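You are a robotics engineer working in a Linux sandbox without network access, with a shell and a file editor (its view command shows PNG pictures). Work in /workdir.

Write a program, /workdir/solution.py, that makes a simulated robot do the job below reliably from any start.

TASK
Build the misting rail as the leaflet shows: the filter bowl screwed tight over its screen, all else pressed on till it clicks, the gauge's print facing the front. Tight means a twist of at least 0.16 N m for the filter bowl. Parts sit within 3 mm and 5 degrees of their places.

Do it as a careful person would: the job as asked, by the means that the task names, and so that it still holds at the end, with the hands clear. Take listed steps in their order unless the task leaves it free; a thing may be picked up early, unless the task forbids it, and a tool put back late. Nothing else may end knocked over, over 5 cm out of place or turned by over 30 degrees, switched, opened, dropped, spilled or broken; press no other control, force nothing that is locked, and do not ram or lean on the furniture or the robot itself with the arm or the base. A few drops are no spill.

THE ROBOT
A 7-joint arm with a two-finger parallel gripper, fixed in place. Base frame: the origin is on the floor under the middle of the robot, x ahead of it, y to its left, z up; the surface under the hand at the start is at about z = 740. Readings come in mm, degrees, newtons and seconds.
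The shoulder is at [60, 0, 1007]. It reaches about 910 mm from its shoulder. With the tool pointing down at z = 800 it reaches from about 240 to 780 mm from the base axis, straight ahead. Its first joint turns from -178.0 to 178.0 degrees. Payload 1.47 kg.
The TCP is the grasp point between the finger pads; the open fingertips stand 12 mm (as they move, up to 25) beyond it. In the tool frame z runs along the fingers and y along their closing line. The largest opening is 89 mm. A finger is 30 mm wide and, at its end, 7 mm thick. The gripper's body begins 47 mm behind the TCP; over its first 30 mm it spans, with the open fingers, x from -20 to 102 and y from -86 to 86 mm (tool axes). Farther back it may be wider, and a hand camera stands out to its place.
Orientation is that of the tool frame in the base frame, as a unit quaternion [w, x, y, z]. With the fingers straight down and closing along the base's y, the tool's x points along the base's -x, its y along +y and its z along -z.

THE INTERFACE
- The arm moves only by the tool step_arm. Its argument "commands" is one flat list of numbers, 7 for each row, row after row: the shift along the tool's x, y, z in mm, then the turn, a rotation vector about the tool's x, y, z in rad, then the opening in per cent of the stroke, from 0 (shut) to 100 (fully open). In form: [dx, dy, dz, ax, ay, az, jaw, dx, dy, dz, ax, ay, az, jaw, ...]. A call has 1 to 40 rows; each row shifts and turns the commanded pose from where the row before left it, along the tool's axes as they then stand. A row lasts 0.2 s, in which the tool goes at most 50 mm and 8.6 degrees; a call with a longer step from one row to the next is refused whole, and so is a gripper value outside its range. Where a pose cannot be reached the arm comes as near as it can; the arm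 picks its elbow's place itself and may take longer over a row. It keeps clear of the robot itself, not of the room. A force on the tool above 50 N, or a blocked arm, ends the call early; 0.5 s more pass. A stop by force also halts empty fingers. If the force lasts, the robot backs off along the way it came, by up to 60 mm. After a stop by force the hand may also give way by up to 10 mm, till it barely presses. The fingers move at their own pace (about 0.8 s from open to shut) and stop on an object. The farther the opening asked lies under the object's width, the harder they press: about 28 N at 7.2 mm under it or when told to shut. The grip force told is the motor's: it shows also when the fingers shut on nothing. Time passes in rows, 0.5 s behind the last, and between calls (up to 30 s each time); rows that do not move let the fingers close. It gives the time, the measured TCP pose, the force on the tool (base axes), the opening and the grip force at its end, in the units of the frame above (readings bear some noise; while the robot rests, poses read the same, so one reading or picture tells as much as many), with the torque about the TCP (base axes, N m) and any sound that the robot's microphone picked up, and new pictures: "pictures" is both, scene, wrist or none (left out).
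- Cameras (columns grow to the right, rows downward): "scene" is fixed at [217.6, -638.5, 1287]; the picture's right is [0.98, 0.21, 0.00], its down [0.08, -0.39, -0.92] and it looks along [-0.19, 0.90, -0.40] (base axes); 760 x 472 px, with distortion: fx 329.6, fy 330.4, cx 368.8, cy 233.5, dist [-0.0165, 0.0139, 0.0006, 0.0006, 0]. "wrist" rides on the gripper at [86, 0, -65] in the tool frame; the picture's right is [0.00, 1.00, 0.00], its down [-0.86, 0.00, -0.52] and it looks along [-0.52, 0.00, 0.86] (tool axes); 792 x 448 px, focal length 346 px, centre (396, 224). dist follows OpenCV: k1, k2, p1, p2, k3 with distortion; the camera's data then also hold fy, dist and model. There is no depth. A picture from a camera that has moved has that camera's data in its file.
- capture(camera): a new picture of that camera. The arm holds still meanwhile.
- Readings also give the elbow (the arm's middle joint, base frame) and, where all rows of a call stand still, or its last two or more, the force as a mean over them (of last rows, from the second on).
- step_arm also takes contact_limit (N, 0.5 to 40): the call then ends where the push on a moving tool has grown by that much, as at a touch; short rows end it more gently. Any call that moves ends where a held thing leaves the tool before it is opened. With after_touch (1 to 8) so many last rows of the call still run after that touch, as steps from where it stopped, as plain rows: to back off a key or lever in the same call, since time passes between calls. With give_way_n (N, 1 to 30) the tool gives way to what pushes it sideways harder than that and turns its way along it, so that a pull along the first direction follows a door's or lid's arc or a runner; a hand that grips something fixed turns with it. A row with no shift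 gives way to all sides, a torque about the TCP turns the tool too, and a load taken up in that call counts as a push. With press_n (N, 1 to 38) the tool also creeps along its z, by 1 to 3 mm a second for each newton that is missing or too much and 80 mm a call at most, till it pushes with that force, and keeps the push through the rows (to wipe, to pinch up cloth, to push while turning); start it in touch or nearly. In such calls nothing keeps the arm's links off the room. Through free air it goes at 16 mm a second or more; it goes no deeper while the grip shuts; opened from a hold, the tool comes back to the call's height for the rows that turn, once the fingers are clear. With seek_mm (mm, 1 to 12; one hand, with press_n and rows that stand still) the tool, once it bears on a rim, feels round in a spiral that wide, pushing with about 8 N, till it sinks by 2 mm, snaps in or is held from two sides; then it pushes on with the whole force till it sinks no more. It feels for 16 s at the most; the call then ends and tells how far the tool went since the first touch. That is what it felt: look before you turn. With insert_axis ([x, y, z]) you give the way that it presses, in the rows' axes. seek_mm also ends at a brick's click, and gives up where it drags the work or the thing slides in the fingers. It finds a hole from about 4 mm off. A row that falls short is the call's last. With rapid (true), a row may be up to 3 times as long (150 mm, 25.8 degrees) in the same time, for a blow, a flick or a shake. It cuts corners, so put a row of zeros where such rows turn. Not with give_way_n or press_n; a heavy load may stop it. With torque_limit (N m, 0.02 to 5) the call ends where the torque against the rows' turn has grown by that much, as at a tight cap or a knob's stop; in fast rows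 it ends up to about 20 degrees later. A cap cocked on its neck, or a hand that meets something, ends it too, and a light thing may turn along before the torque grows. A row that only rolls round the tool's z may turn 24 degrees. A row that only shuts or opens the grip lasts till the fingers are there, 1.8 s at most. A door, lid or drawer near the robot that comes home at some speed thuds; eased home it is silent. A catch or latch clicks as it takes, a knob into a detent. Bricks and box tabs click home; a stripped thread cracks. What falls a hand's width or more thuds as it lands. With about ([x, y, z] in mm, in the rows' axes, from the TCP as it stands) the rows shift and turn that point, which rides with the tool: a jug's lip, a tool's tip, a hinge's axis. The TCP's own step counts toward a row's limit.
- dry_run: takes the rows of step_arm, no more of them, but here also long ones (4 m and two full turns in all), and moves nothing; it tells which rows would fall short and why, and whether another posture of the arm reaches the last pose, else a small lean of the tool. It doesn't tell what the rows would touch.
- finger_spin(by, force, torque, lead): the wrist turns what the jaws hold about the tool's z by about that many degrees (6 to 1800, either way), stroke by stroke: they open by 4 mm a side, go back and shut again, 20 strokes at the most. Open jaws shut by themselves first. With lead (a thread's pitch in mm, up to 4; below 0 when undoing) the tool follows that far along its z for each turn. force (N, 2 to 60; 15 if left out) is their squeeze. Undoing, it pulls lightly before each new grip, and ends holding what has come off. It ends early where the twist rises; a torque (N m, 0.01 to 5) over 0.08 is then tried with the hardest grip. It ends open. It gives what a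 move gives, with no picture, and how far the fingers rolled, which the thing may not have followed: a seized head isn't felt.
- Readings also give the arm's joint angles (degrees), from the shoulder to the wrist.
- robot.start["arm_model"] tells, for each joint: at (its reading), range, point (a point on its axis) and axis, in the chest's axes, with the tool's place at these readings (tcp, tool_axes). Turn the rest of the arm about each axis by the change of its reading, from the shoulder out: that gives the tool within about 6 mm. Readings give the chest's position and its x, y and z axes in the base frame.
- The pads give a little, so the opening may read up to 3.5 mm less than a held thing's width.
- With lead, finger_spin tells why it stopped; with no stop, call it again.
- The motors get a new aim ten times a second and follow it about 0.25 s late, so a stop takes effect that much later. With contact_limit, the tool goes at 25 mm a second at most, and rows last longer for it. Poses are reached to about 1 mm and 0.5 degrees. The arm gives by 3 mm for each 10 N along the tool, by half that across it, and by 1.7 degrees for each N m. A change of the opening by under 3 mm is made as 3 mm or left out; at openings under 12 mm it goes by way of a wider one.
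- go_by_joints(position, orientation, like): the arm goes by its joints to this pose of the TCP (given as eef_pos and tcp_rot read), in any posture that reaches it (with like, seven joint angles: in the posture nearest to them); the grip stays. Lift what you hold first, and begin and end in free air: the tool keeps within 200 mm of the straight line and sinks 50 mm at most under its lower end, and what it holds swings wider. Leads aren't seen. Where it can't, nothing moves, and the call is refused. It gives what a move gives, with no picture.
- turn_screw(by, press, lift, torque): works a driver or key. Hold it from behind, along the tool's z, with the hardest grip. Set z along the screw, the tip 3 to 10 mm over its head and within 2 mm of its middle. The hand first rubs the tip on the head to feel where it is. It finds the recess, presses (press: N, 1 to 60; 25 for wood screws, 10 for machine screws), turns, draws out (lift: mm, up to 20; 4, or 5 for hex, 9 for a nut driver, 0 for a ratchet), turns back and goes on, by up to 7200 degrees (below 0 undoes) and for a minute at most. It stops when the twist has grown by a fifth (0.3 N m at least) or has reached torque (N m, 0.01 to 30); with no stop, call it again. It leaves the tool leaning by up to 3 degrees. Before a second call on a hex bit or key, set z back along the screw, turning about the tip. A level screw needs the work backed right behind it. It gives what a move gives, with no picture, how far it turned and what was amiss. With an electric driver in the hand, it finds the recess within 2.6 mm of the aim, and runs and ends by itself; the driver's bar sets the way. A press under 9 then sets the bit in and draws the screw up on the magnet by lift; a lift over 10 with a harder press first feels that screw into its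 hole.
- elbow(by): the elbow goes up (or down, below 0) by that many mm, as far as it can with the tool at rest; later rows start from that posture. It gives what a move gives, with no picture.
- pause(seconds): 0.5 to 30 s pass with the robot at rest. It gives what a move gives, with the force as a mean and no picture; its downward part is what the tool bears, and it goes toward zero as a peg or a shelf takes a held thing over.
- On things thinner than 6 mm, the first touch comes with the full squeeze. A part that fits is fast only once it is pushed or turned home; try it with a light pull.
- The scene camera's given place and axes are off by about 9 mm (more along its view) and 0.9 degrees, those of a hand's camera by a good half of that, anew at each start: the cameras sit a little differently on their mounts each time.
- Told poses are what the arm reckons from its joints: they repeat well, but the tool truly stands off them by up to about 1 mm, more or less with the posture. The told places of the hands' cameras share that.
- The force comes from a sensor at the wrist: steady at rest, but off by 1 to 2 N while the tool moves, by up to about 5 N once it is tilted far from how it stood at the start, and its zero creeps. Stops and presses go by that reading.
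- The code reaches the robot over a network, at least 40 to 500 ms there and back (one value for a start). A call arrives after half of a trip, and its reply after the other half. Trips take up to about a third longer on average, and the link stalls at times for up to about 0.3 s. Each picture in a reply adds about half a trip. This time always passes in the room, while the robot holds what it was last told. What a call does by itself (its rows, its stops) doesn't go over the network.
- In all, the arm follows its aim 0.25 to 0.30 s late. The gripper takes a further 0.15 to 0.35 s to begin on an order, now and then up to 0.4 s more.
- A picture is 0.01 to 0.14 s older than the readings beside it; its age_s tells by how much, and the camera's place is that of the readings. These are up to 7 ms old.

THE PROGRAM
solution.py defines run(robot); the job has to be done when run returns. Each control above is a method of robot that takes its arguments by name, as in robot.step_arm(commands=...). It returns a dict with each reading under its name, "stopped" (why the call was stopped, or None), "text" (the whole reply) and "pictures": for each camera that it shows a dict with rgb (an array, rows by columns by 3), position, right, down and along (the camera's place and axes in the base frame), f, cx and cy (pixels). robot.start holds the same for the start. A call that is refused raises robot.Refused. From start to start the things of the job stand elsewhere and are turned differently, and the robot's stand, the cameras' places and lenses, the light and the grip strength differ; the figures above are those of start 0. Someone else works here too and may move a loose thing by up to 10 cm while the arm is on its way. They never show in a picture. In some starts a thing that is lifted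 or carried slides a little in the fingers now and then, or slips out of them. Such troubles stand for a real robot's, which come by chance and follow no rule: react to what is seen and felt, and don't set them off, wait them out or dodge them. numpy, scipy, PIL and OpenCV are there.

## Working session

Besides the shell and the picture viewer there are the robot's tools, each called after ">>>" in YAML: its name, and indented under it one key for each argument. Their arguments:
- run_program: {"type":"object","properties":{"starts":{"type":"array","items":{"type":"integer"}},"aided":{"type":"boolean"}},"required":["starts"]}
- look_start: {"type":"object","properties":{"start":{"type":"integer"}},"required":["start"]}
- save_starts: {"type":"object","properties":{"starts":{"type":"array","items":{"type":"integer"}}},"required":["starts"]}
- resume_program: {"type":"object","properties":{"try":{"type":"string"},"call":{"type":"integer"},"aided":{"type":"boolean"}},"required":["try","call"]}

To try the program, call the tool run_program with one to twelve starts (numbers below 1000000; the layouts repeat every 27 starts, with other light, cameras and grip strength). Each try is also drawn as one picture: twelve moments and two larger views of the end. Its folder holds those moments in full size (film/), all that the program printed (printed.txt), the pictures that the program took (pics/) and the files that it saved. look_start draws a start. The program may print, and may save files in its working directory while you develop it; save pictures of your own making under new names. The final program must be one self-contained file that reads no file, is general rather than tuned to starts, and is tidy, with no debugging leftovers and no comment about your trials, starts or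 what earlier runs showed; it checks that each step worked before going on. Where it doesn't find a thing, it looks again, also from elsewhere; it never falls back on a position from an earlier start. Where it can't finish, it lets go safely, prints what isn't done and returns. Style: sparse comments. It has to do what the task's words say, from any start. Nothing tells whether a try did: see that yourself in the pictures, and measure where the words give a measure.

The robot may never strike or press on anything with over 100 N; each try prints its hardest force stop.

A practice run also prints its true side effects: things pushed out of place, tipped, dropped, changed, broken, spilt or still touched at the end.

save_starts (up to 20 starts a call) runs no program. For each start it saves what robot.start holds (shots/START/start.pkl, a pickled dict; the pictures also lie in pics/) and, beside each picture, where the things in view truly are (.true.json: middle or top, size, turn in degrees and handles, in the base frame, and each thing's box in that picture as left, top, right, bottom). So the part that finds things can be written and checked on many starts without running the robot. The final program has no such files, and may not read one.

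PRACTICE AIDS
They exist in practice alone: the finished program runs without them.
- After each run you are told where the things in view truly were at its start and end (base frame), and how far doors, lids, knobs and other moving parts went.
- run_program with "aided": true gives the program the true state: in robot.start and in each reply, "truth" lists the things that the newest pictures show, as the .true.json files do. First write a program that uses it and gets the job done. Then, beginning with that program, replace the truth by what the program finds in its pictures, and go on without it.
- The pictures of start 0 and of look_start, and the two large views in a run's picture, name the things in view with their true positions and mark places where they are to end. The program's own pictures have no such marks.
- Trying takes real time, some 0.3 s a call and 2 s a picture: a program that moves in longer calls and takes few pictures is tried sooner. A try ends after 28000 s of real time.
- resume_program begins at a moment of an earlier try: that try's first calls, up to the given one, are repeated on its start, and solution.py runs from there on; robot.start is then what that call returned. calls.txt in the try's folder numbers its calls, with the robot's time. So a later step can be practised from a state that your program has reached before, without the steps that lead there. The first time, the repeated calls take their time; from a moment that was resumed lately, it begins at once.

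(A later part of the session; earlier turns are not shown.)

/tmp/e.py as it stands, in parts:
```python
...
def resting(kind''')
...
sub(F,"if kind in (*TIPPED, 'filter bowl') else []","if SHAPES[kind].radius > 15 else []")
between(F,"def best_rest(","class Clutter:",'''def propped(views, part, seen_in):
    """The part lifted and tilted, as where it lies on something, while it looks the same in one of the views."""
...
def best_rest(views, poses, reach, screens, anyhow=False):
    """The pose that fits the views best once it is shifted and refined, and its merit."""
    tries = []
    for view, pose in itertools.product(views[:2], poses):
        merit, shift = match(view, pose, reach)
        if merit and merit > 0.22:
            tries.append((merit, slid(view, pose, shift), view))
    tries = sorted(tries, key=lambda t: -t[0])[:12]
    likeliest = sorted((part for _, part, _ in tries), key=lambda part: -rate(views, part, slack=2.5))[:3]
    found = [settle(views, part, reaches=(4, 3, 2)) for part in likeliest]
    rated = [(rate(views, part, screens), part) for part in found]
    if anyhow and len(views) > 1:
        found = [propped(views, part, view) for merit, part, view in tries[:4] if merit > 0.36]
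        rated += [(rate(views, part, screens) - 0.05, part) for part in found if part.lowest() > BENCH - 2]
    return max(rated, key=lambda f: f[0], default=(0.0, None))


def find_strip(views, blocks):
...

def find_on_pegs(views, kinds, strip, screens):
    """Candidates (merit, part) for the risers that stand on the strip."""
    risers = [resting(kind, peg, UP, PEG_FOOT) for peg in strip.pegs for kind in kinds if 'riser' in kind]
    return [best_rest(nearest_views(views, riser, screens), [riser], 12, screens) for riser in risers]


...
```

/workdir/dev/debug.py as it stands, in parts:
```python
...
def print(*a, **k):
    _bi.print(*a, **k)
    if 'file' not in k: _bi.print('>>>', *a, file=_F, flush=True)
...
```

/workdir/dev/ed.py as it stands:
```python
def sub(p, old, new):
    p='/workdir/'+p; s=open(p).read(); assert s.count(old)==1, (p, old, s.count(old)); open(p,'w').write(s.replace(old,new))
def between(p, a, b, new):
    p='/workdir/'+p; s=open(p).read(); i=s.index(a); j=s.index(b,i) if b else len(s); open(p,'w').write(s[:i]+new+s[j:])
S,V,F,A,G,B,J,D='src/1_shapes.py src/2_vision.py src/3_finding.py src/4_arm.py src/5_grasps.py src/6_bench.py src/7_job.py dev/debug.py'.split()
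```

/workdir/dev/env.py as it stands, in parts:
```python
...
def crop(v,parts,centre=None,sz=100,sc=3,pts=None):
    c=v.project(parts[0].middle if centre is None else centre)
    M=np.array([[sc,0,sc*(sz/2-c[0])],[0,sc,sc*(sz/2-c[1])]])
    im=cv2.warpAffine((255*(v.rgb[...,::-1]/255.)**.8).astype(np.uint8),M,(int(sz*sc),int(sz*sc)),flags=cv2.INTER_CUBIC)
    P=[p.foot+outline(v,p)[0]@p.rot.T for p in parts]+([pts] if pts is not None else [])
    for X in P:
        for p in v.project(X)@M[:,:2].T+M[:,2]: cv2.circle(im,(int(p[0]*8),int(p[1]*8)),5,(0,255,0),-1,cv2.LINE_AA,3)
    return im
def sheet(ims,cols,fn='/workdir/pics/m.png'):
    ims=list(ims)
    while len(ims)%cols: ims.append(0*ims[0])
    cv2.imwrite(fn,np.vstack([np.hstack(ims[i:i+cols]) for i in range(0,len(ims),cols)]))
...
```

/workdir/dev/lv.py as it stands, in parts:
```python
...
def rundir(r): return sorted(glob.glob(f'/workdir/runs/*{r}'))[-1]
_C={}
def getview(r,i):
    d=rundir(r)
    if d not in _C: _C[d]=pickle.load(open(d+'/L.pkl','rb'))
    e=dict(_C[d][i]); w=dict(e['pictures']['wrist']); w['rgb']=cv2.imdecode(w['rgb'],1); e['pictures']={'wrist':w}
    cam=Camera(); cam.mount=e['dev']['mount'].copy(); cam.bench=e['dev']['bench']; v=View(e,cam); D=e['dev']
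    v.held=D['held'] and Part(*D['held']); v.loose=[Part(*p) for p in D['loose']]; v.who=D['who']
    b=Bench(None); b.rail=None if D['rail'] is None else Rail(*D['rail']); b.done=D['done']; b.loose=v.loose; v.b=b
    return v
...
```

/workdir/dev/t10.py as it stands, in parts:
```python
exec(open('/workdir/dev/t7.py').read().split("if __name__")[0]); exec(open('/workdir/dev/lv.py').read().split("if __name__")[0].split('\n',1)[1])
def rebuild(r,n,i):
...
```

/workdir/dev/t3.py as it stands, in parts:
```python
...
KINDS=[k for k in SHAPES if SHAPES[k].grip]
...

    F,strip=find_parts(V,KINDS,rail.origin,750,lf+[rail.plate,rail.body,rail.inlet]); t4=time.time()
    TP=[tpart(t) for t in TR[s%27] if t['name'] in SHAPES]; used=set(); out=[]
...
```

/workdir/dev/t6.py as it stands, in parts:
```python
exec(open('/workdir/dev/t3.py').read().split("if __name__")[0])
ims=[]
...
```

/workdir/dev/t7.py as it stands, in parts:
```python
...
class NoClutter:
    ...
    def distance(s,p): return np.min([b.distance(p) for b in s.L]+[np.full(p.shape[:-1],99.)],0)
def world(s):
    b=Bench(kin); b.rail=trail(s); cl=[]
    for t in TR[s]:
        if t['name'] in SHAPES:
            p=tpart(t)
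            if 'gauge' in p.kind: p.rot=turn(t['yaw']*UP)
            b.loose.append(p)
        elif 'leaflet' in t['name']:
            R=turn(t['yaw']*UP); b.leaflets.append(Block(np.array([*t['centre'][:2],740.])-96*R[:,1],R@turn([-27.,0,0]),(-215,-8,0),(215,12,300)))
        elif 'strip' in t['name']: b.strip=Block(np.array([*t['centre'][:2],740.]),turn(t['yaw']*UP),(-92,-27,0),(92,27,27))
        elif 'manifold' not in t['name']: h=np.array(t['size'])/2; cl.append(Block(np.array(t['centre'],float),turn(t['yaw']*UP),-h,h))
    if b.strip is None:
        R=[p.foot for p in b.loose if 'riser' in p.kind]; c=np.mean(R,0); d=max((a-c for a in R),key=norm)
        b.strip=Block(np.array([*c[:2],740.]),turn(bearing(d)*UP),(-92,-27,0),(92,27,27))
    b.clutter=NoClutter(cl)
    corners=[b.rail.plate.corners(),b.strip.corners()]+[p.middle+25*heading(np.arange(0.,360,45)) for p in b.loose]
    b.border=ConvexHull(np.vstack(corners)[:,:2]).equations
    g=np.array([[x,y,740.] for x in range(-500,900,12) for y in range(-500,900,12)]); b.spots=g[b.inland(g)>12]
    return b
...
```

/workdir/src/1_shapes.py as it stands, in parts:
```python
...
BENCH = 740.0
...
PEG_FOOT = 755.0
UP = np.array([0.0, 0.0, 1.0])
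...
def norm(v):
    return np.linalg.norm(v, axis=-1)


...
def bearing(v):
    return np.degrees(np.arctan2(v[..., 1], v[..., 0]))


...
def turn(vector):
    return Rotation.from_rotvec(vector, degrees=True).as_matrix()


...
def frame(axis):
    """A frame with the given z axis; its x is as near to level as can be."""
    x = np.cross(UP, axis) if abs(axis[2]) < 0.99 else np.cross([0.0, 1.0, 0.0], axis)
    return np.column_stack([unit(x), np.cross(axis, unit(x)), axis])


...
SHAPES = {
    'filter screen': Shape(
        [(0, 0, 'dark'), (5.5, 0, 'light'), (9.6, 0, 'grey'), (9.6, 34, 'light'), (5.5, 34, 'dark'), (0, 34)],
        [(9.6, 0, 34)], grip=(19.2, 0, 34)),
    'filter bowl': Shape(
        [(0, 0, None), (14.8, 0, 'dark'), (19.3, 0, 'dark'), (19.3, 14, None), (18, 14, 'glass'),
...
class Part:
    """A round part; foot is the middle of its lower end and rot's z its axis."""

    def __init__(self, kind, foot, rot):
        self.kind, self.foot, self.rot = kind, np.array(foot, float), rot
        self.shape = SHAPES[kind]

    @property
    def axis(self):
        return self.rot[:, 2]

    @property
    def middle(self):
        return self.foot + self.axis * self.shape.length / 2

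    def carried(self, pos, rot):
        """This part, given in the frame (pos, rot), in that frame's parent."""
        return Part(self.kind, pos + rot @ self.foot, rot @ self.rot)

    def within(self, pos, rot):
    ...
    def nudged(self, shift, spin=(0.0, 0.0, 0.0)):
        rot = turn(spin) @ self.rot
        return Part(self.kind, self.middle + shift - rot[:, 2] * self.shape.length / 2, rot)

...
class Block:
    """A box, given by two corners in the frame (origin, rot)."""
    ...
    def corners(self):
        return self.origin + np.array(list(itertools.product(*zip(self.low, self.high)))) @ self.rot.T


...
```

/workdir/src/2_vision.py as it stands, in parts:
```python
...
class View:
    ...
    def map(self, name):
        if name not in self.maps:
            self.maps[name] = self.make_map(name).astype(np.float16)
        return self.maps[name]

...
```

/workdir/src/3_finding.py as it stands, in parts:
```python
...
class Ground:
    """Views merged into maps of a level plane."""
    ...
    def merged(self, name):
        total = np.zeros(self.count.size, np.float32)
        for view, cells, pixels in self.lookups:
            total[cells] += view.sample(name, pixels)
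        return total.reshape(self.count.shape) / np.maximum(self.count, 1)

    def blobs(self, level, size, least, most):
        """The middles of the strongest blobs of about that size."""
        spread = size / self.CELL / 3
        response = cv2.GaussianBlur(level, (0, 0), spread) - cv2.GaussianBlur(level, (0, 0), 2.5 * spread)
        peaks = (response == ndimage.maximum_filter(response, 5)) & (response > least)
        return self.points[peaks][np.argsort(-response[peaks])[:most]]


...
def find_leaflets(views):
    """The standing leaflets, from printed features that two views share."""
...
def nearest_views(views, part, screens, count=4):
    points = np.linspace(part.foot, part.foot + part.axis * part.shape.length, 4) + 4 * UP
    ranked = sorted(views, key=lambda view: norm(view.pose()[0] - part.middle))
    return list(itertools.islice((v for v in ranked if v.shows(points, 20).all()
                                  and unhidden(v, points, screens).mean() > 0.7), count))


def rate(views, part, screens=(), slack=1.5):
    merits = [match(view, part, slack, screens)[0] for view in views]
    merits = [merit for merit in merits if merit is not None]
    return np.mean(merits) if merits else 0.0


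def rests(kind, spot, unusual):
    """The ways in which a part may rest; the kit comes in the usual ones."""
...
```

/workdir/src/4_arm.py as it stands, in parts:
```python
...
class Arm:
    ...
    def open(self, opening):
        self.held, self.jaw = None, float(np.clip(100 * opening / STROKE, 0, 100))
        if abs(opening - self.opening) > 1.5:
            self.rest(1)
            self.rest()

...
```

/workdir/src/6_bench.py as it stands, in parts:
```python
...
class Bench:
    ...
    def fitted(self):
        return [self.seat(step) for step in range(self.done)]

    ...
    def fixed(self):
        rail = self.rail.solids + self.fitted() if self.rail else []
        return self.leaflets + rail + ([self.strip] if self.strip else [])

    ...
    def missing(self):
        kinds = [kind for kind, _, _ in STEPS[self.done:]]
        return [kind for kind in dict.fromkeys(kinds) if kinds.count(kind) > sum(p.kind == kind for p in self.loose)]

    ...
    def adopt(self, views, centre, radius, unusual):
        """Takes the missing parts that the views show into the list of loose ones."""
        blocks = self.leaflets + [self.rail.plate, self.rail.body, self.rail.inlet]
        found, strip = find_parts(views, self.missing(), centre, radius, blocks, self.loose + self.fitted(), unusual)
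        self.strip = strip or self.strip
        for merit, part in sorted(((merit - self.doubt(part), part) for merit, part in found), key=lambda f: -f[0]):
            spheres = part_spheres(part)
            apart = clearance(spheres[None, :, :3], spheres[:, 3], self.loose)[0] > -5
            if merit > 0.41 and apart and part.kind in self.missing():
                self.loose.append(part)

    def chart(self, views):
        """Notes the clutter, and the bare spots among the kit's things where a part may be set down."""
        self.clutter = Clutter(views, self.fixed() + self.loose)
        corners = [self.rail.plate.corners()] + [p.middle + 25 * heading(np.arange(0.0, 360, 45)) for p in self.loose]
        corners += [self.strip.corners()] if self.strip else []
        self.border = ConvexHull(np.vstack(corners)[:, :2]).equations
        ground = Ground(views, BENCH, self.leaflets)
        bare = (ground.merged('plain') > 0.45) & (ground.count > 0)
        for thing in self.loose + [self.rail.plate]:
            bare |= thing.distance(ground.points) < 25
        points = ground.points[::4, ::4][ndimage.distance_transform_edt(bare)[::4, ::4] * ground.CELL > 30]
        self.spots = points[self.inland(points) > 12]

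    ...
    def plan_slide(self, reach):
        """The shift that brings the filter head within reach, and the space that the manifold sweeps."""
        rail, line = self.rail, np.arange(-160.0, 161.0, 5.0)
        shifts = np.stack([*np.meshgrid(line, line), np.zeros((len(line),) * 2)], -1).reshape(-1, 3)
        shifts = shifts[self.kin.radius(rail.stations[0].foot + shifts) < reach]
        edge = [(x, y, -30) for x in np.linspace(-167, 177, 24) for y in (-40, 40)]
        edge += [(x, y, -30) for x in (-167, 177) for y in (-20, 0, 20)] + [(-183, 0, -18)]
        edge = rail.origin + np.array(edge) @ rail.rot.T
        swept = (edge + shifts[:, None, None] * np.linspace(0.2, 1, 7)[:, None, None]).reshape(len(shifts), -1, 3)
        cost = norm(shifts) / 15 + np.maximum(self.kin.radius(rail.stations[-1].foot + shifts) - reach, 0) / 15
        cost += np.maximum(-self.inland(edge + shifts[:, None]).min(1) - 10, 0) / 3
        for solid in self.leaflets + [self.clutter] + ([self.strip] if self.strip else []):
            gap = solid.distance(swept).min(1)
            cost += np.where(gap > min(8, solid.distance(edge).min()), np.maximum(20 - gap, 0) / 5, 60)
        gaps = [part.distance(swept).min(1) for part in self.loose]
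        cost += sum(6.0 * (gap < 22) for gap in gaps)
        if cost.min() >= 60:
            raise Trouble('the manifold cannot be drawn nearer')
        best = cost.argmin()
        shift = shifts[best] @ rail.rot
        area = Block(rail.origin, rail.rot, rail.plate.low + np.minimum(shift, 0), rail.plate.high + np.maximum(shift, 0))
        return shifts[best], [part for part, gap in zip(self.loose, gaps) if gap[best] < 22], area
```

>>> run_program:
  starts: [100,101,102,103,104,105]

```text
start 100: the program ran to its end; ended at 855 s after 492 calls; force stops 0; side effects: none; picture: runs/031_start100/film.png
truly, at the start (base frame, mm): mist manifold middle [473.0, 256.0, 768.0], turned 56.0 degrees; filter screen middle [56.0, 647.0, 757.0], turned -62.0 degrees; filter bowl middle [164.0, 792.0, 767.0], turned -41.0 degrees; valve wheel middle [81.0, 798.0, 753.0], turned -42.0 degrees; pressure gauge middle [112.0, 575.0, 755.0], turned -130.0 degrees; long riser middle [127.0, 460.0, 808.0], turned -38.0 degrees; blue nozzle middle [301.0, 397.0, 750.0], turned -30.0 degrees; short riser middle [231.0, 378.0, 788.0], turned -38.0 degrees; orange nozzle middle [100.0, 401.0, 750.0], turned -167.0 degrees; short riser middle [196.0, 405.0, 788.0], turned -38.0 degrees; orange nozzle middle [341.0, 332.0, 750.0], turned 176.0 degrees; long riser middle [161.0, 433.0, 808.0], turned -38.0 degrees; blue nozzle middle [144.0, 296.0, 750.0], turned -150.0 degrees; misting rail leaflet middle [386.0, 607.0, 873.0], turned -43.0 degrees; peg strip middle [179.0, 419.0, 753.0], turned -38.0 degrees
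truly, at the end (base frame, mm): mist manifold middle [472.0, 256.0, 768.0], turned 56.0 degrees; filter screen middle [399.0, 146.0, 801.0], turned -119.0 degrees; filter bowl middle [399.0, 147.0, 804.0], turned 147.0 degrees; valve wheel middle [430.0, 192.0, 789.0], turned 134.0 degrees; pressure gauge middle [460.0, 238.0, 791.0], turned 57.0 degrees; long riser middle [558.0, 384.0, 830.0], turned -82.0 degrees; blue nozzle middle [488.0, 279.0, 885.0], turned 126.0 degrees; short riser middle [511.0, 314.0, 810.0], turned -72.0 degrees; orange nozzle middle [535.0, 349.0, 845.0], turned -45.0 degrees; short riser middle [535.0, 349.0, 810.0], turned -131.0 degrees; orange nozzle middle [511.0, 314.0, 845.0], turned 147.0 degrees; long riser middle [488.0, 280.0, 830.0], turned -83.0 degrees; blue nozzle middle [558.0, 384.0, 885.0], turned -54.0 degrees
The misting rail is built.

start 101: the program ran to its end; ended at 1171 s after 644 calls; force stops 0; side effects: none; picture: runs/031_start101/film.png
truly, at the start (base frame, mm): mist manifold middle [646.0, 283.0, 768.0], turned -96.0 degrees; filter screen middle [494.0, 547.0, 757.0], turned 74.0 degrees; filter bowl middle [627.0, 640.0, 759.0], turned 55.0 degrees; valve wheel middle [401.0, 399.0, 753.0], turned 125.0 degrees; pressure gauge middle [429.0, 510.0, 755.0], turned -71.0 degrees; long riser middle [472.0, 383.0, 808.0], turned -92.0 degrees; blue nozzle middle [487.0, 480.0, 750.0], turned 163.0 degrees; short riser middle [468.0, 251.0, 788.0], turned -92.0 degrees; orange nozzle middle [544.0, 276.0, 750.0], turned 130.0 degrees; short riser middle [469.0, 295.0, 788.0], turned -92.0 degrees; orange nozzle middle [446.0, 186.0, 750.0], turned -172.0 degrees; long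 riser middle [471.0, 339.0, 808.0], turned -92.0 degrees; blue nozzle middle [384.0, 216.0, 750.0], turned 168.0 degrees; peg strip middle [470.0, 317.0, 753.0], turned -92.0 degrees
truly, at the end (base frame, mm): mist manifold middle [606.0, 283.0, 768.0], turned -96.0 degrees; filter screen middle [619.0, 414.0, 801.0], turned 64.0 degrees; filter bowl middle [619.0, 415.0, 804.0], turned -156.0 degrees; valve wheel middle [613.0, 360.0, 789.0], turned 160.0 degrees; pressure gauge middle [608.0, 305.0, 791.0], turned -96.0 degrees; long riser middle [590.0, 130.0, 830.0], turned -117.0 degrees; blue nozzle middle [590.0, 130.0, 885.0], turned -84.0 degrees; short riser middle [599.0, 214.0, 810.0], turned -98.0 degrees; orange nozzle middle [594.0, 172.0, 845.0], turned 164.0 degrees; short riser middle [594.0, 172.0, 810.0], turned -86.0 degrees; orange nozzle middle [598.0, 214.0, 845.0], turned -95.0 degrees; long riser middle [603.0, 256.0, 830.0], turned -108.0 degrees; blue nozzle middle [603.0, 256.0, 885.0], turned 123.0 degrees
Setback: the orange nozzle is not where it was seen.
Setback: the orange nozzle left the fingers.
The misting rail is built.

start 102: the program ran to its end; ended at 1086 s after 641 calls; force stops 0; side effects: none; picture: runs/031_start102/film.png
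truly, at the start (base frame, mm): mist manifold middle [622.0, 329.0, 768.0], turned -90.0 degrees; filter screen middle [654.0, 550.0, 757.0], turned -155.0 degrees; filter bowl middle [718.0, 559.0, 759.0], turned -9.0 degrees; valve wheel middle [478.0, 489.0, 753.0], turned 112.0 degrees; pressure gauge middle [493.0, 562.0, 755.0], turned -139.0 degrees; long riser middle [526.0, 415.0, 808.0], turned -99.0 degrees; blue nozzle middle [701.0, 214.0, 750.0], turned 149.0 degrees; short riser middle [506.0, 285.0, 788.0], turned -99.0 degrees; orange nozzle middle [412.0, 151.0, 750.0], turned -101.0 degrees; short riser middle [512.0, 328.0, 788.0], turned -99.0 degrees; orange nozzle middle [443.0, 49.0, 750.0], turned -135.0 degrees; long riser middle [519.0, 372.0, 808.0], turned -99.0 degrees; blue nozzle middle [449.0, 316.0, 750.0], turned -106.0 degrees; peg strip middle [516.0, 350.0, 753.0], turned -99.0 degrees
truly, at the end (base frame, mm): mist manifold middle [603.0, 306.0, 768.0], turned -90.0 degrees; filter screen middle [602.0, 438.0, 801.0], turned -76.0 degrees; filter bowl middle [603.0, 438.0, 804.0], turned 116.0 degrees; valve wheel middle [603.0, 383.0, 789.0], turned 153.0 degrees; pressure gauge middle [603.0, 328.0, 791.0], turned -90.0 degrees; long riser middle [604.0, 152.0, 830.0], turned -119.0 degrees; blue nozzle middle [604.0, 152.0, 885.0], turned -40.0 degrees; short riser middle [604.0, 194.0, 810.0], turned -149.0 degrees; orange nozzle middle [604.0, 194.0, 845.0], turned -91.0 degrees; short riser middle [604.0, 236.0, 810.0], turned -109.0 degrees; orange nozzle middle [604.0, 236.0, 845.0], turned -152.0 degrees; long riser middle [603.0, 278.0, 830.0], turned -109.0 degrees; blue nozzle middle [603.0, 278.0, 885.0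], turned 121.0 degrees
The misting rail is built.

start 103: the program ran to its end; ended at 1052 s after 632 calls; force stops 0; side effects: none; picture: runs/031_start103/film.png
truly, at the start (base frame, mm): mist manifold middle [676.0, 333.0, 768.0], turned -89.0 degrees; filter screen middle [551.0, 447.0, 757.0], turned 15.0 degrees; filter bowl middle [664.0, 567.0, 759.0], turned -30.0 degrees; valve wheel middle [444.0, 190.0, 753.0], turned 109.0 degrees; pressure gauge middle [564.0, 504.0, 755.0], turned -23.0 degrees; long riser middle [538.0, 369.0, 808.0], turned -92.0 degrees; blue nozzle middle [484.0, 75.0, 750.0], turned -151.0 degrees; short riser middle [533.0, 238.0, 788.0], turned -92.0 degrees; orange nozzle middle [608.0, 21.0, 750.0], turned -13.0 degrees; short riser middle [535.0, 282.0, 788.0], turned -92.0 degrees; orange nozzle middle [593.0, 179.0, 750.0], turned 59.0 degrees; long riser middle [536.0, 326.0, 808.0], turned -92.0 degrees; blue nozzle middle [615.0, 105.0, 750.0], turned 109.0 degrees; pale slat middle [673.0, -295.0, 747.0], turned 1.0 degrees
truly, at the end (base frame, mm): mist manifold middle [631.0, 281.0, 768.0], turned -89.0 degrees; filter screen middle [627.0, 413.0, 801.0], turned -3.0 degrees; filter bowl middle [628.0, 413.0, 804.0], turned 150.0 degrees; valve wheel middle [629.0, 358.0, 789.0], turned 70.0 degrees; pressure gauge middle [630.0, 303.0, 791.0], turned -89.0 degrees; long riser middle [632.0, 253.0, 830.0], turned -112.0 degrees; blue nozzle middle [634.0, 127.0, 885.0], turned -170.0 degrees; short riser middle [632.0, 211.0, 810.0], turned -100.0 degrees; orange nozzle middle [632.0, 211.0, 845.0], turned -169.0 degrees; short riser middle [633.0, 169.0, 810.0], turned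 -79.0 degrees; orange nozzle middle [633.0, 169.0, 845.0], turned -58.0 degrees; long riser middle [634.0, 127.0, 830.0], turned -111.0 degrees; blue nozzle middle [631.0, 253.0, 885.0], turned 171.0 degrees
The misting rail is built.

start 104: the program ran to its end; ended at 1292 s after 649 calls; force stops 0; side effects: none; picture: runs/031_start104/film.png
truly, at the start (base frame, mm): mist manifold middle [672.0, 54.0, 768.0], turned -87.0 degrees; filter screen middle [622.0, 434.0, 757.0], turned -59.0 degrees; filter bowl middle [690.0, 573.0, 759.0], turned -72.0 degrees; valve wheel middle [679.0, 449.0, 753.0], turned 152.0 degrees; pressure gauge middle [429.0, 419.0, 755.0], turned -126.0 degrees; long riser middle [456.0, 169.0, 808.0], turned -75.0 degrees; blue nozzle middle [582.0, 235.0, 750.0], turned -155.0 degrees; short riser middle [491.0, 41.0, 788.0], turned -75.0 degrees; orange nozzle middle [585.0, 162.0, 750.0], turned -85.0 degrees; short riser middle [480.0, 84.0, 788.0], turned -75.0 degrees; orange nozzle middle [581.0, 356.0, 750.0], turned -123.0 degrees; long riser middle [468.0, 126.0, 808.0], turned -75.0 degrees; blue nozzle middle [527.0, 302.0, 750.0], turned -162.0 degrees; peg strip middle [474.0, 105.0, 753.0], turned -75.0 degrees
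truly, at the end (base frame, mm): mist manifold middle [672.0, 61.0, 768.0], turned -88.0 degrees; filter screen middle [667.0, 193.0, 801.0], turned -69.0 degrees; filter bowl middle [666.0, 193.0, 804.0], turned 177.0 degrees; valve wheel middle [669.0, 138.0, 789.0], turned 175.0 degrees; pressure gauge middle [671.0, 83.0, 791.0], turned -88.0 degrees; long riser middle [673.0, 33.0, 830.0], turned -93.0 degrees; blue nozzle middle [679.0, -93.0, 885.0], turned -97.0 degrees; short riser middle [675.0, -9.0, 810.0], turned -81.0 degrees; orange nozzle middle [677.0, -51.0, 845.0], turned 170.0 degrees; short riser middle [677.0, -51.0, 810.0], turned -112.0 degrees; orange nozzle middle [675.0, -9.0, 845.0], turned -178.0 degrees; long riser middle [679.0, -92.0, 830.0], turned -103.0 degrees; blue nozzle middle [673.0, 33.0, 885.0], turned -176.0 degrees
The misting rail is built.

start 105: the program ran to its end; ended at 932 s after 519 calls; force stops 0; side effects: none; picture: runs/031_start105/film.png
truly, at the start (base frame, mm): mist manifold middle [658.0, 203.0, 768.0], turned -82.0 degrees; filter screen middle [479.0, 519.0, 757.0], turned -118.0 degrees; filter bowl middle [637.0, 546.0, 767.0], turned -112.0 degrees; valve wheel middle [598.0, 458.0, 753.0], turned -121.0 degrees; pressure gauge middle [512.0, 355.0, 755.0], turned -60.0 degrees; long riser middle [500.0, 257.0, 808.0], turned -85.0 degrees; blue nozzle middle [442.0, 151.0, 750.0], turned 176.0 degrees; short riser middle [511.0, 125.0, 788.0], turned -85.0 degrees; orange nozzle middle [488.0, 12.0, 750.0], turned -42.0 degrees; short riser middle [507.0, 169.0, 788.0], turned -85.0 degrees; orange nozzle middle [545.0, 63.0, 750.0], turned -132.0 degrees; long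 riser middle [503.0, 213.0, 808.0], turned -85.0 degrees; blue nozzle middle [756.0, 210.0, 750.0], turned -136.0 degrees; pale slat middle [673.0, -345.0, 747.0], turned 1.0 degrees
truly, at the end (base frame, mm): mist manifold middle [658.0, 203.0, 768.0], turned -82.0 degrees; filter screen middle [639.0, 334.0, 801.0], turned -140.0 degrees; filter bowl middle [639.0, 334.0, 804.0], turned -117.0 degrees; valve wheel middle [647.0, 279.0, 789.0], turned -112.0 degrees; pressure gauge middle [655.0, 225.0, 791.0], turned -82.0 degrees; long riser middle [662.0, 175.0, 830.0], turned -98.0 degrees; blue nozzle middle [662.0, 175.0, 885.0], turned -162.0 degrees; short riser middle [668.0, 134.0, 810.0], turned -86.0 degrees; orange nozzle middle [674.0, 92.0, 845.0], turned -81.0 degrees; short riser middle [674.0, 92.0, 810.0], turned -107.0 degrees; orange nozzle middle [668.0, 134.0, 845.0], turned -163.0 degrees; long riser middle [681.0, 51.0, 830.0], turned -108.0 degrees; blue nozzle middle [680.0, 51.0, 885.0], turned 160.0 degrees
The misting rail is built.
```

```bash
cd /workdir && cat >> /tmp/e.py <<'EOF'
sub(S,'''    def carried(self, pos, rot):''','''    @property
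    def lowest(self):
        return self.foot[2] + (self.shape.profile @ [-norm(self.axis[:2]), self.axis[2]]).min()

    def carried(self, pos, rot):''')
between(S,"    shape = SHAPES[kind]\n    low =",None,'''    part = Part(kind, spot - axis * SHAPES[kind].length / 2, frame(axis))
    return part.nudged((floor - part.lowest) * UP)
''')
sub(F,"part.lowest() >","part.lowest >")
between(F,"def find_on_pegs(","class Clutter:",'''def lone_spots(views, blocks, unusual):
    """Where something small and without colour may lie."""
    ground, spots = Ground(views, BENCH + 12, blocks), []
    tinted, wood = ground.merged('tinted'), unusual * ground.merged('wood')
    plain = np.maximum(ground.merged('plain'), wood)
    for spot in ground.blobs(ground.merged('odd') * (1 - wood) * (ground.count >= min(2, len(views))), 22, 0.06, 60):
        away = norm(ground.points - spot)
        around = (away > 30) & (away < 55) & (ground.count > 0)
        if around.any() and plain[around].mean() > 0.5 and (tinted - wood)[away < 10].mean() < 0.5:
            spots.append(spot)
    return spots


def find_parts(views, kinds, centre, radius, blocks, known, pegs, unusual):
    """Candidates (merit, part) of these kinds that stand apart from what is known."""
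    screens, whole = blocks + known, Ground(views, BENCH + 12)
    risers = [resting(kind, peg, UP, PEG_FOOT) for peg in pegs for kind in kinds if 'riser' in kind]
    found = [best_rest(nearest_views(views, riser, screens), [riser], 12, screens) for riser in risers]
    spots = {}
    for kind in kinds:
        colour = next((c for c in ('red', 'orange', 'blue') if c in SHAPES[kind].colours), None)
        if colour not in spots:
            spots[colour] = (whole.blobs(whole.merged(colour), 22, 0.06, 30) if colour
                             else lone_spots(views, blocks, unusual))
        for spot in spots[colour]:
            taken = any(solid.distance(spot + 9 * unusual * UP) < 4 for solid in screens)
            poses = [] if taken or norm(spot - centre) > radius else rests(kind, spot, unusual)
            if poses:
                nearest = nearest_views(views, poses[0], screens)
                found.append(best_rest(nearest, poses, 6 + 0.35 * SHAPES[kind].length, screens, unusual))
    return [(merit, part) for merit, part in found
            if part and all(solid.distance(part.middle) > 3 for solid in screens)]


''')
sub(B,"return self.leaflets + rail + ([self.strip] if self.strip else [])","return self.leaflets + rail + (self.strip.solids if self.strip else [])")
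between(B,"        found, strip = find_parts(","        for merit, part in sorted(",'''        if any('riser' in kind for kind in self.missing()):
            self.strip = find_strip(views, blocks) or self.strip
        pegs, board = (self.strip.pegs, [self.strip.board]) if self.strip else ([], [])
        found = find_parts(views, self.missing(), centre, radius, blocks, self.loose + self.fitted() + board, pegs, unusual)
''')
sub(B,"[self.strip.corners()]","[self.strip.board.corners()]")
sub(B,"([self.strip] if self.strip else []):","([self.strip.board] if self.strip else []):")
sub('dev/t7.py',"b.strip=Block(np.array([*t['centre'][:2],740.]),turn(t['yaw']*UP),(-92,-27,0),(92,27,27))","b.strip=Strip(t['centre'][:2],t['yaw'])")
sub('dev/t7.py',"b.strip=Block(np.array([*c[:2],740.]),turn(bearing(d)*UP),(-92,-27,0),(92,27,27))","b.strip=Strip(c[:2],bearing(d))")
sub('dev/t7.py',"b.strip.corners()","b.strip.board.corners()")
sub('dev/t3.py',"F,strip=find_parts(V,KINDS,rail.origin,750,lf+[rail.plate,rail.body,rail.inlet]);","bl=lf+[rail.plate,rail.body,rail.inlet]; strip=find_strip(V,bl); F=sorted(find_parts(V,KINDS,rail.origin,750,bl,[strip.board],strip.pegs,False),key=lambda f:-f[0]);")
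EOF
(python dev/t3.py 13 21 24 27 28 > /tmp/old1.txt & python dev/t3.py 29 31 36 37 46 > /tmp/old2.txt; wait); cat /tmp/old1.txt /tmp/old2.txt
python /tmp/e.py && (python dev/t3.py 13 21 24 27 28 > /tmp/new1.txt & python dev/t3.py 29 31 36 37 46 > /tmp/new2.txt; wait); echo; cat /tmp/new1.txt /tmp/new2.txt
```

```text
== 13   filter bo 0.58 e1.4/0 | blue nozz 0.53 e0.1/0 | short ris 0.51 e0.8/0 | short ris 0.46 e0.3/0 MISSING [] [ 1.8  2.3  0.5 10.8]
== 21   filter bo 0.53 e0.4/1 | short ris 0.52 e0.4/0 | short ris 0.50 e0.9/0 MISSING [] [ 1.7  1.6  0.5 11.1]
== 24   orange no 0.55 e0.5/0 | filter bo 0.54 e3.9/0 | blue nozz 0.44 e1.1/1 | FALSE filter bowl 0.41 [487. 799. 767.] MISSING [] [ 1.6  1.6  0.5 10.6]
== 27   short ris 0.59 e0.9/0 | blue nozz 0.57 e1.1/1 | filter bo 0.56 e1.2/0 | FALSE filter bowl 0.40 [ 59. 558. 767.] | FALSE filter bowl 0.37 [378.  64. 759.] MISSING [] [ 1.9  1.3  0.5 10.7]
== 28   blue nozz 0.53 e2.3/1 | filter bo 0.53 e2.2/0 | blue nozz 0.50 e2.9/0 | FALSE filter bowl 0.39 [431. 851. 767.] | FALSE filter bowl 0.38 [359. 175. 759.] MISSING [] [ 1.5  1.1  0.5 10.5]
== 29   blue nozz 0.60 e0.8/1 | short ris 0.60 e1.2/0 | filter bo 0.53 e0.4/0 | FALSE filter screen 0.44 [-362.  346.  757.] | FALSE filter bowl 0.40 [-292.  485.  759.] | FALSE filter bowl 0.37 [626. 694. 759.] MISSING [] [ 2.4  2.   0.7 13.5]
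== 31   short ris 0.56 e0.9/0 | filter bo 0.52 e1.6/0 | blue nozz 0.49 e1.4/1 | FALSE filter bowl 0.36 [-10. 557. 767.] MISSING [] [ 1.8  2.3  0.5 12.4]
== 36   filter bo 0.54 e2.0/0 | orange no 0.54 e1.8/1 | blue nozz 0.52 e0.8/1 | FALSE filter bowl 0.39 [531. 757. 767.] MISSING [] [ 1.6  1.2  0.5 11.4]
== 37   filter bo 0.56 e1.1/0 | short ris 0.56 e0.9/0 | short ris 0.56 e0.9/0 | FALSE filter bowl 0.36 [533. 705. 767.] | FALSE filter screen 0.36 [539. 712. 757.] MISSING [] [ 1.7  1.4  0.5 12.9]
== 46   filter bo 0.55 e0.2/0 | short ris 0.53 e1.0/0 | short ris 0.50 e0.9/0 MISSING [] [1.8 1.2 0.5 9.4]

== 13   filter bo 0.58 e1.4/0 | blue nozz 0.53 e0.1/0 | short ris 0.51 e0.8/0 | short ris 0.46 e0.3/0 MISSING [] [ 1.7  1.7  0.5 14.7]
== 21   filter bo 0.53 e0.4/1 | short ris 0.52 e0.4/0 | short ris 0.50 e0.9/0 MISSING [] [ 1.5  1.3  0.5 11.8]
== 24   orange no 0.55 e0.5/0 | filter bo 0.54 e3.9/0 | blue nozz 0.44 e1.1/1 | FALSE filter bowl 0.41 [487. 799. 767.] MISSING [] [ 1.5  1.2  0.5 13.8]
== 27   short ris 0.60 e0.9/0 | blue nozz 0.57 e1.1/1 | filter bo 0.56 e1.2/0 | FALSE filter bowl 0.40 [ 59. 558. 767.] | FALSE filter bowl 0.37 [378.  64. 759.] MISSING [] [ 2.   1.2  0.5 13.5]
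== 28   blue nozz 0.53 e2.3/1 | filter bo 0.53 e2.2/0 | blue nozz 0.49 e2.9/0 | FALSE filter bowl 0.39 [431. 851. 767.] | FALSE filter bowl 0.38 [359. 175. 759.] MISSING [] [ 2.   1.5  0.5 12.3]
== 29   blue nozz 0.61 e0.8/1 | short ris 0.60 e1.2/0 | filter bo 0.53 e0.4/0 | FALSE filter screen 0.44 [-362.  346.  757.] | FALSE filter bowl 0.40 [-292.  485.  759.] | FALSE filter bowl 0.37 [626. 694. 759.] MISSING [] [ 2.4  1.3  0.8 17. ]
== 31   short ris 0.56 e0.9/0 | filter bo 0.52 e1.6/0 | blue nozz 0.49 e1.4/1 | FALSE filter bowl 0.36 [-10. 557. 767.] MISSING [] [ 2.2  2.9  0.5 15.6]
== 36   filter bo 0.54 e2.0/0 | orange no 0.54 e1.8/1 | blue nozz 0.51 e0.8/1 | FALSE filter bowl 0.39 [531. 757. 767.] MISSING [] [ 1.5  1.5  0.5 14.6]
== 37   filter bo 0.56 e1.1/0 | short ris 0.56 e0.9/0 | short ris 0.55 e0.9/0 | FALSE filter bowl 0.36 [533. 705. 767.] | FALSE filter screen 0.36 [539. 712. 757.] MISSING [] [ 1.8  1.4  0.5 16.3]
== 46   filter bo 0.55 e0.2/0 | short ris 0.53 e1.0/0 | short ris 0.50 e0.9/0 MISSING [] [ 1.7  1.4  0.5 10.2]
```

```bash
cd /workdir && cat > dev/t8.py <<'EOF'
__name__='x'; exec(open('/workdir/dev/lv.py').read())
import re,os
for r in sys.argv[1:]:
    d=rundir(r); log=open(d+'/log.txt').read()
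    getview(r,0); L=_C[d]
    sv=[getview(r,i) for i in range(13)]; cam=getview(r,20).camera
    for v in sv: v.camera=cam
    lf=find_leaflets(sv); strip=find_strip(sv,lf)
    for m in re.finditer(r"RESULT (\w+ \w+) (\w+) (\d) #(\d+) from \[(.*?)\]",log):
        kind,n0=m[1],int(m[4]); idx=[i for i in range(n0,min(n0+3,len(L))) if 'search' in L[i]['dev']['who']]
        if not idx: continue
        V=[getview(r,i) for i in idx]; b=V[0].b; b.leaflets=lf; b.strip=strip; before=b.loose[:]
        T=[t for i in idx[::-1] for t in L[i].get('truth',[]) if t['name']==kind and all(norm(np.array(t['centre'])-o.middle)>8 for o in before)]
        b.missing=lambda: [kind] if len(b.loose)==len(before) else []
        b.doubt=lambda p:0
        spot=np.array([*map(float,m[5].split())][:2]+[740.]); t0=time.time()
        b.adopt(V,spot,260,True); t0=time.time()-t0
        p=b.loose[-1] if len(b.loose)>len(before) else None
        t=T[0] if T else None
        txt=f"{r[4:]} #{n0} {kind} {t0:.0f}s truth {t and (t['centre'],t['tilt'])} "
        if p is None: print(txt,'NOT FOUND',flush=True); continue
        e=norm(p.middle-t['centre']) if t else -1; tl=np.degrees(np.arccos(np.clip(p.axis[2],-1,1)))
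        bad=t is None or e>3.5 or abs(tl-t['tilt'])>4
        if bad or (t and t['tilt'] not in (0,1,89,90,91,180)): print(txt,f"found {p.middle.round()} tilt {tl:.0f} e {e:.1f} m {rate(V,p):.2f}",'BAD'*int(bad),flush=True)
EOF
ls runs | grep 030; (python dev/t8.py 030_start14 030_start18 030_start26 > /tmp/a.txt 2>&1 & python dev/t8.py $(ls runs | grep 030 | grep -v -e 14 -e 18 -e 26) > /tmp/b.txt 2>&1; wait); cat /tmp/a.txt /tmp/b.txt
```

```text
030_start14
030_start18
030_start26
030_start4
030_start8
start14 #62 blue nozzle 2s truth ([585.0, 7.0, 751.0], 134)  found [585.   8. 751.] tilt 134 e 1.4 m 0.73 
start18 #26 long riser 13s truth ([368.0, 236.0, 756.0], 101)  found [368. 235. 748.] tilt 90 e 7.6 m 0.55 BAD
start18 #61 orange nozzle 2s truth ([334.0, 103.0, 750.0], 87)  found [335. 101. 750.] tilt 90 e 2.5 m 0.69 
start18 #79 blue nozzle 2s truth ([424.0, -8.0, 750.0], 87)  found [424.  -9. 750.] tilt 90 e 1.5 m 0.69 
start26 #62 blue nozzle 1s truth ([534.0, -107.0, 751.0], 134)  found [ 534. -106.  751.] tilt 134 e 0.8 m 0.77 
start4 #50 valve wheel 2s truth ([257.0, 559.0, 754.0], 61)  found [256. 560. 754.] tilt 63 e 1.9 m 0.55 
start8 #44 pressure gauge 12s truth ([-7.0, 424.0, 757.0], 55)  found [ -6. 424. 757.] tilt 54 e 0.8 m 0.75 
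```

```bash
cd /workdir && cat > /tmp/t.py <<'EOF'
__name__='x'; exec(open('/workdir/dev/lv.py').read())
r='030_start18'; V=[getview(r,i) for i in (26,27,28)]; b=V[0].b
sv=[getview(r,i) for i in range(13)]
for v in sv: v.camera=V[0].camera
b.strip=find_strip(sv,[]); print(b.strip.board.origin,bearing(b.strip.board.rot[:,0]))
L=_C[rundir(r)]; print([t for t in L[26]['truth'] if 'long' in t['name'] or 'strip' in t['name']])
_p=propped; R=[]
def propped(views,part,seen):
    q=_p(views,part,seen); print('propped',part.middle,'->',q.middle,q.axis,rate(views,q),q.lowest); R.append(q); return q
b.missing=lambda:['long riser']; b.doubt=lambda p:0
F=find_parts(V,['long riser'],np.array([368,236,740.]),100,[b.rail.plate,b.rail.body],b.loose+[b.strip.board],b.strip.pegs,True)
for m,p in F: print(m,p.middle,p.axis)
p=max(F,key=lambda f:f[0])[1]; q=max(R,key=lambda q:rate(V,q))
sheet([crop(v,[p],sz=160,sc=2.5) for v in V]+[crop(v,[q],centre=p.middle,sz=160,sc=2.5) for v in V],3)
EOF
python /tmp/t.py
```

```text
[424.2  187.76 740.  ] 93.57633447647095
[{'name': 'long riser', 'centre': [515.0, 228.0, 793.0], 'size': [17.0, 17.0, 107.0], 'yaw': -102.0, 'tilt': 0, 'foot_top_z': [740.0, 847.0]}, {'name': 'long riser', 'centre': [368.0, 236.0, 756.0], 'size': [17.0, 17.0, 107.0], 'yaw': -147.0, 'tilt': 101, 'foot_top_z': [735.0, 776.0]}, {'name': 'peg strip', 'centre': [422.0, 189.0, 753.0], 'size': [180.0, 50.0, 26.0], 'yaw': -87.0, 'tilt': 0, 'foot_top_z': [740.0, 766.0]}]
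propped [367.7  234.69 748.45] -> [368.53 235.13 753.32] [-0.88  0.43 -0.19] 0.6926304996924161 737.6803836168973
propped [370.14 234.27 748.45] -> [369.16 234.8  753.01] [ 0.87 -0.42  0.27] 0.5020728450971509 730.1990029256011
propped [371.5  233.33 748.45] -> [369.68 234.6  753.28] [ 0.87 -0.42  0.27] 0.5063520458893596 730.7105664296387
propped [369.92 233.93 748.45] -> [368.52 235.14 753.28] [-0.88  0.43 -0.19] 0.6896393949424985 737.6579518369044
propped [370.29 236.02 748.45] -> [368.54 235.13 753.25] [-0.88  0.43 -0.19] 0.6923235705821179 737.5900589776072
propped [365.28 238.21 748.45] -> [368.5  235.15 753.27] [-0.88  0.43 -0.19] 0.6866333244270147 737.6431533218545
propped [366.74 231.19 748.45] -> [367.39 234.34 745.05] [-0.88  0.47  0.03] 0.5342447331371339 735.0172935211596
propped [391.7  222.12 748.45] -> [391.76 223.57 759.97] [ 0.84 -0.43  0.34] 0.398695746306158 733.7785619829751
propped [364.36 237.46 748.45] -> [368.48 235.15 753.27] [-0.88  0.43 -0.19] 0.6861374425450112 737.6517250464568
propped [378.26 229.3  748.45] -> [379.3  229.92 755.59] [ 0.88 -0.43  0.21] 0.5192636068973281 736.0401167018703
propped [377.5  229.39 748.45] -> [373.86 232.55 754.3 ] [ 0.88 -0.42  0.22] 0.5092988186064243 734.3680060036007
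propped [376.88 230.06 748.45] -> [374.02 232.47 753.96] [-0.88  0.42 -0.23] 0.4737125741188226 736.8777352375096
propped [371.38 235.65 748.45] -> [368.71 235.06 753.26] [-0.88  0.43 -0.19] 0.6867851964055344 737.4569614205628
propped [376.39 233.31 748.45] -> [373.96 232.49 754.32] [ 0.88 -0.43  0.22] 0.5047855535930025 734.5336984271298
propped [359.1  255.78 793.5 ] -> [357.71 256.26 799.55] [-0.19  0.37  0.91] 0.1367963138185028 747.4084442475618
propped [395.85 230.61 793.5 ] -> [395.82 228.08 794.79] [0.19 0.04 0.98] 0.12259754725920376 740.6626247068447
0.1962701452587908 [410.47 216.42 808.5 ] [0. 0. 1.]
0.5453595086525673 [368.   234.82 748.45] [-0.89  0.46  0.  ]
0.44818311684370515 [369.06 237.04 748.45] [-0.93  0.36  0.  ]
0.48417360331023457 [365.16 236.28 748.45] [-0.89  0.46  0.  ]
0.5480416310575562 [368.08 234.79 748.45] [-0.89  0.46  0.  ]
```

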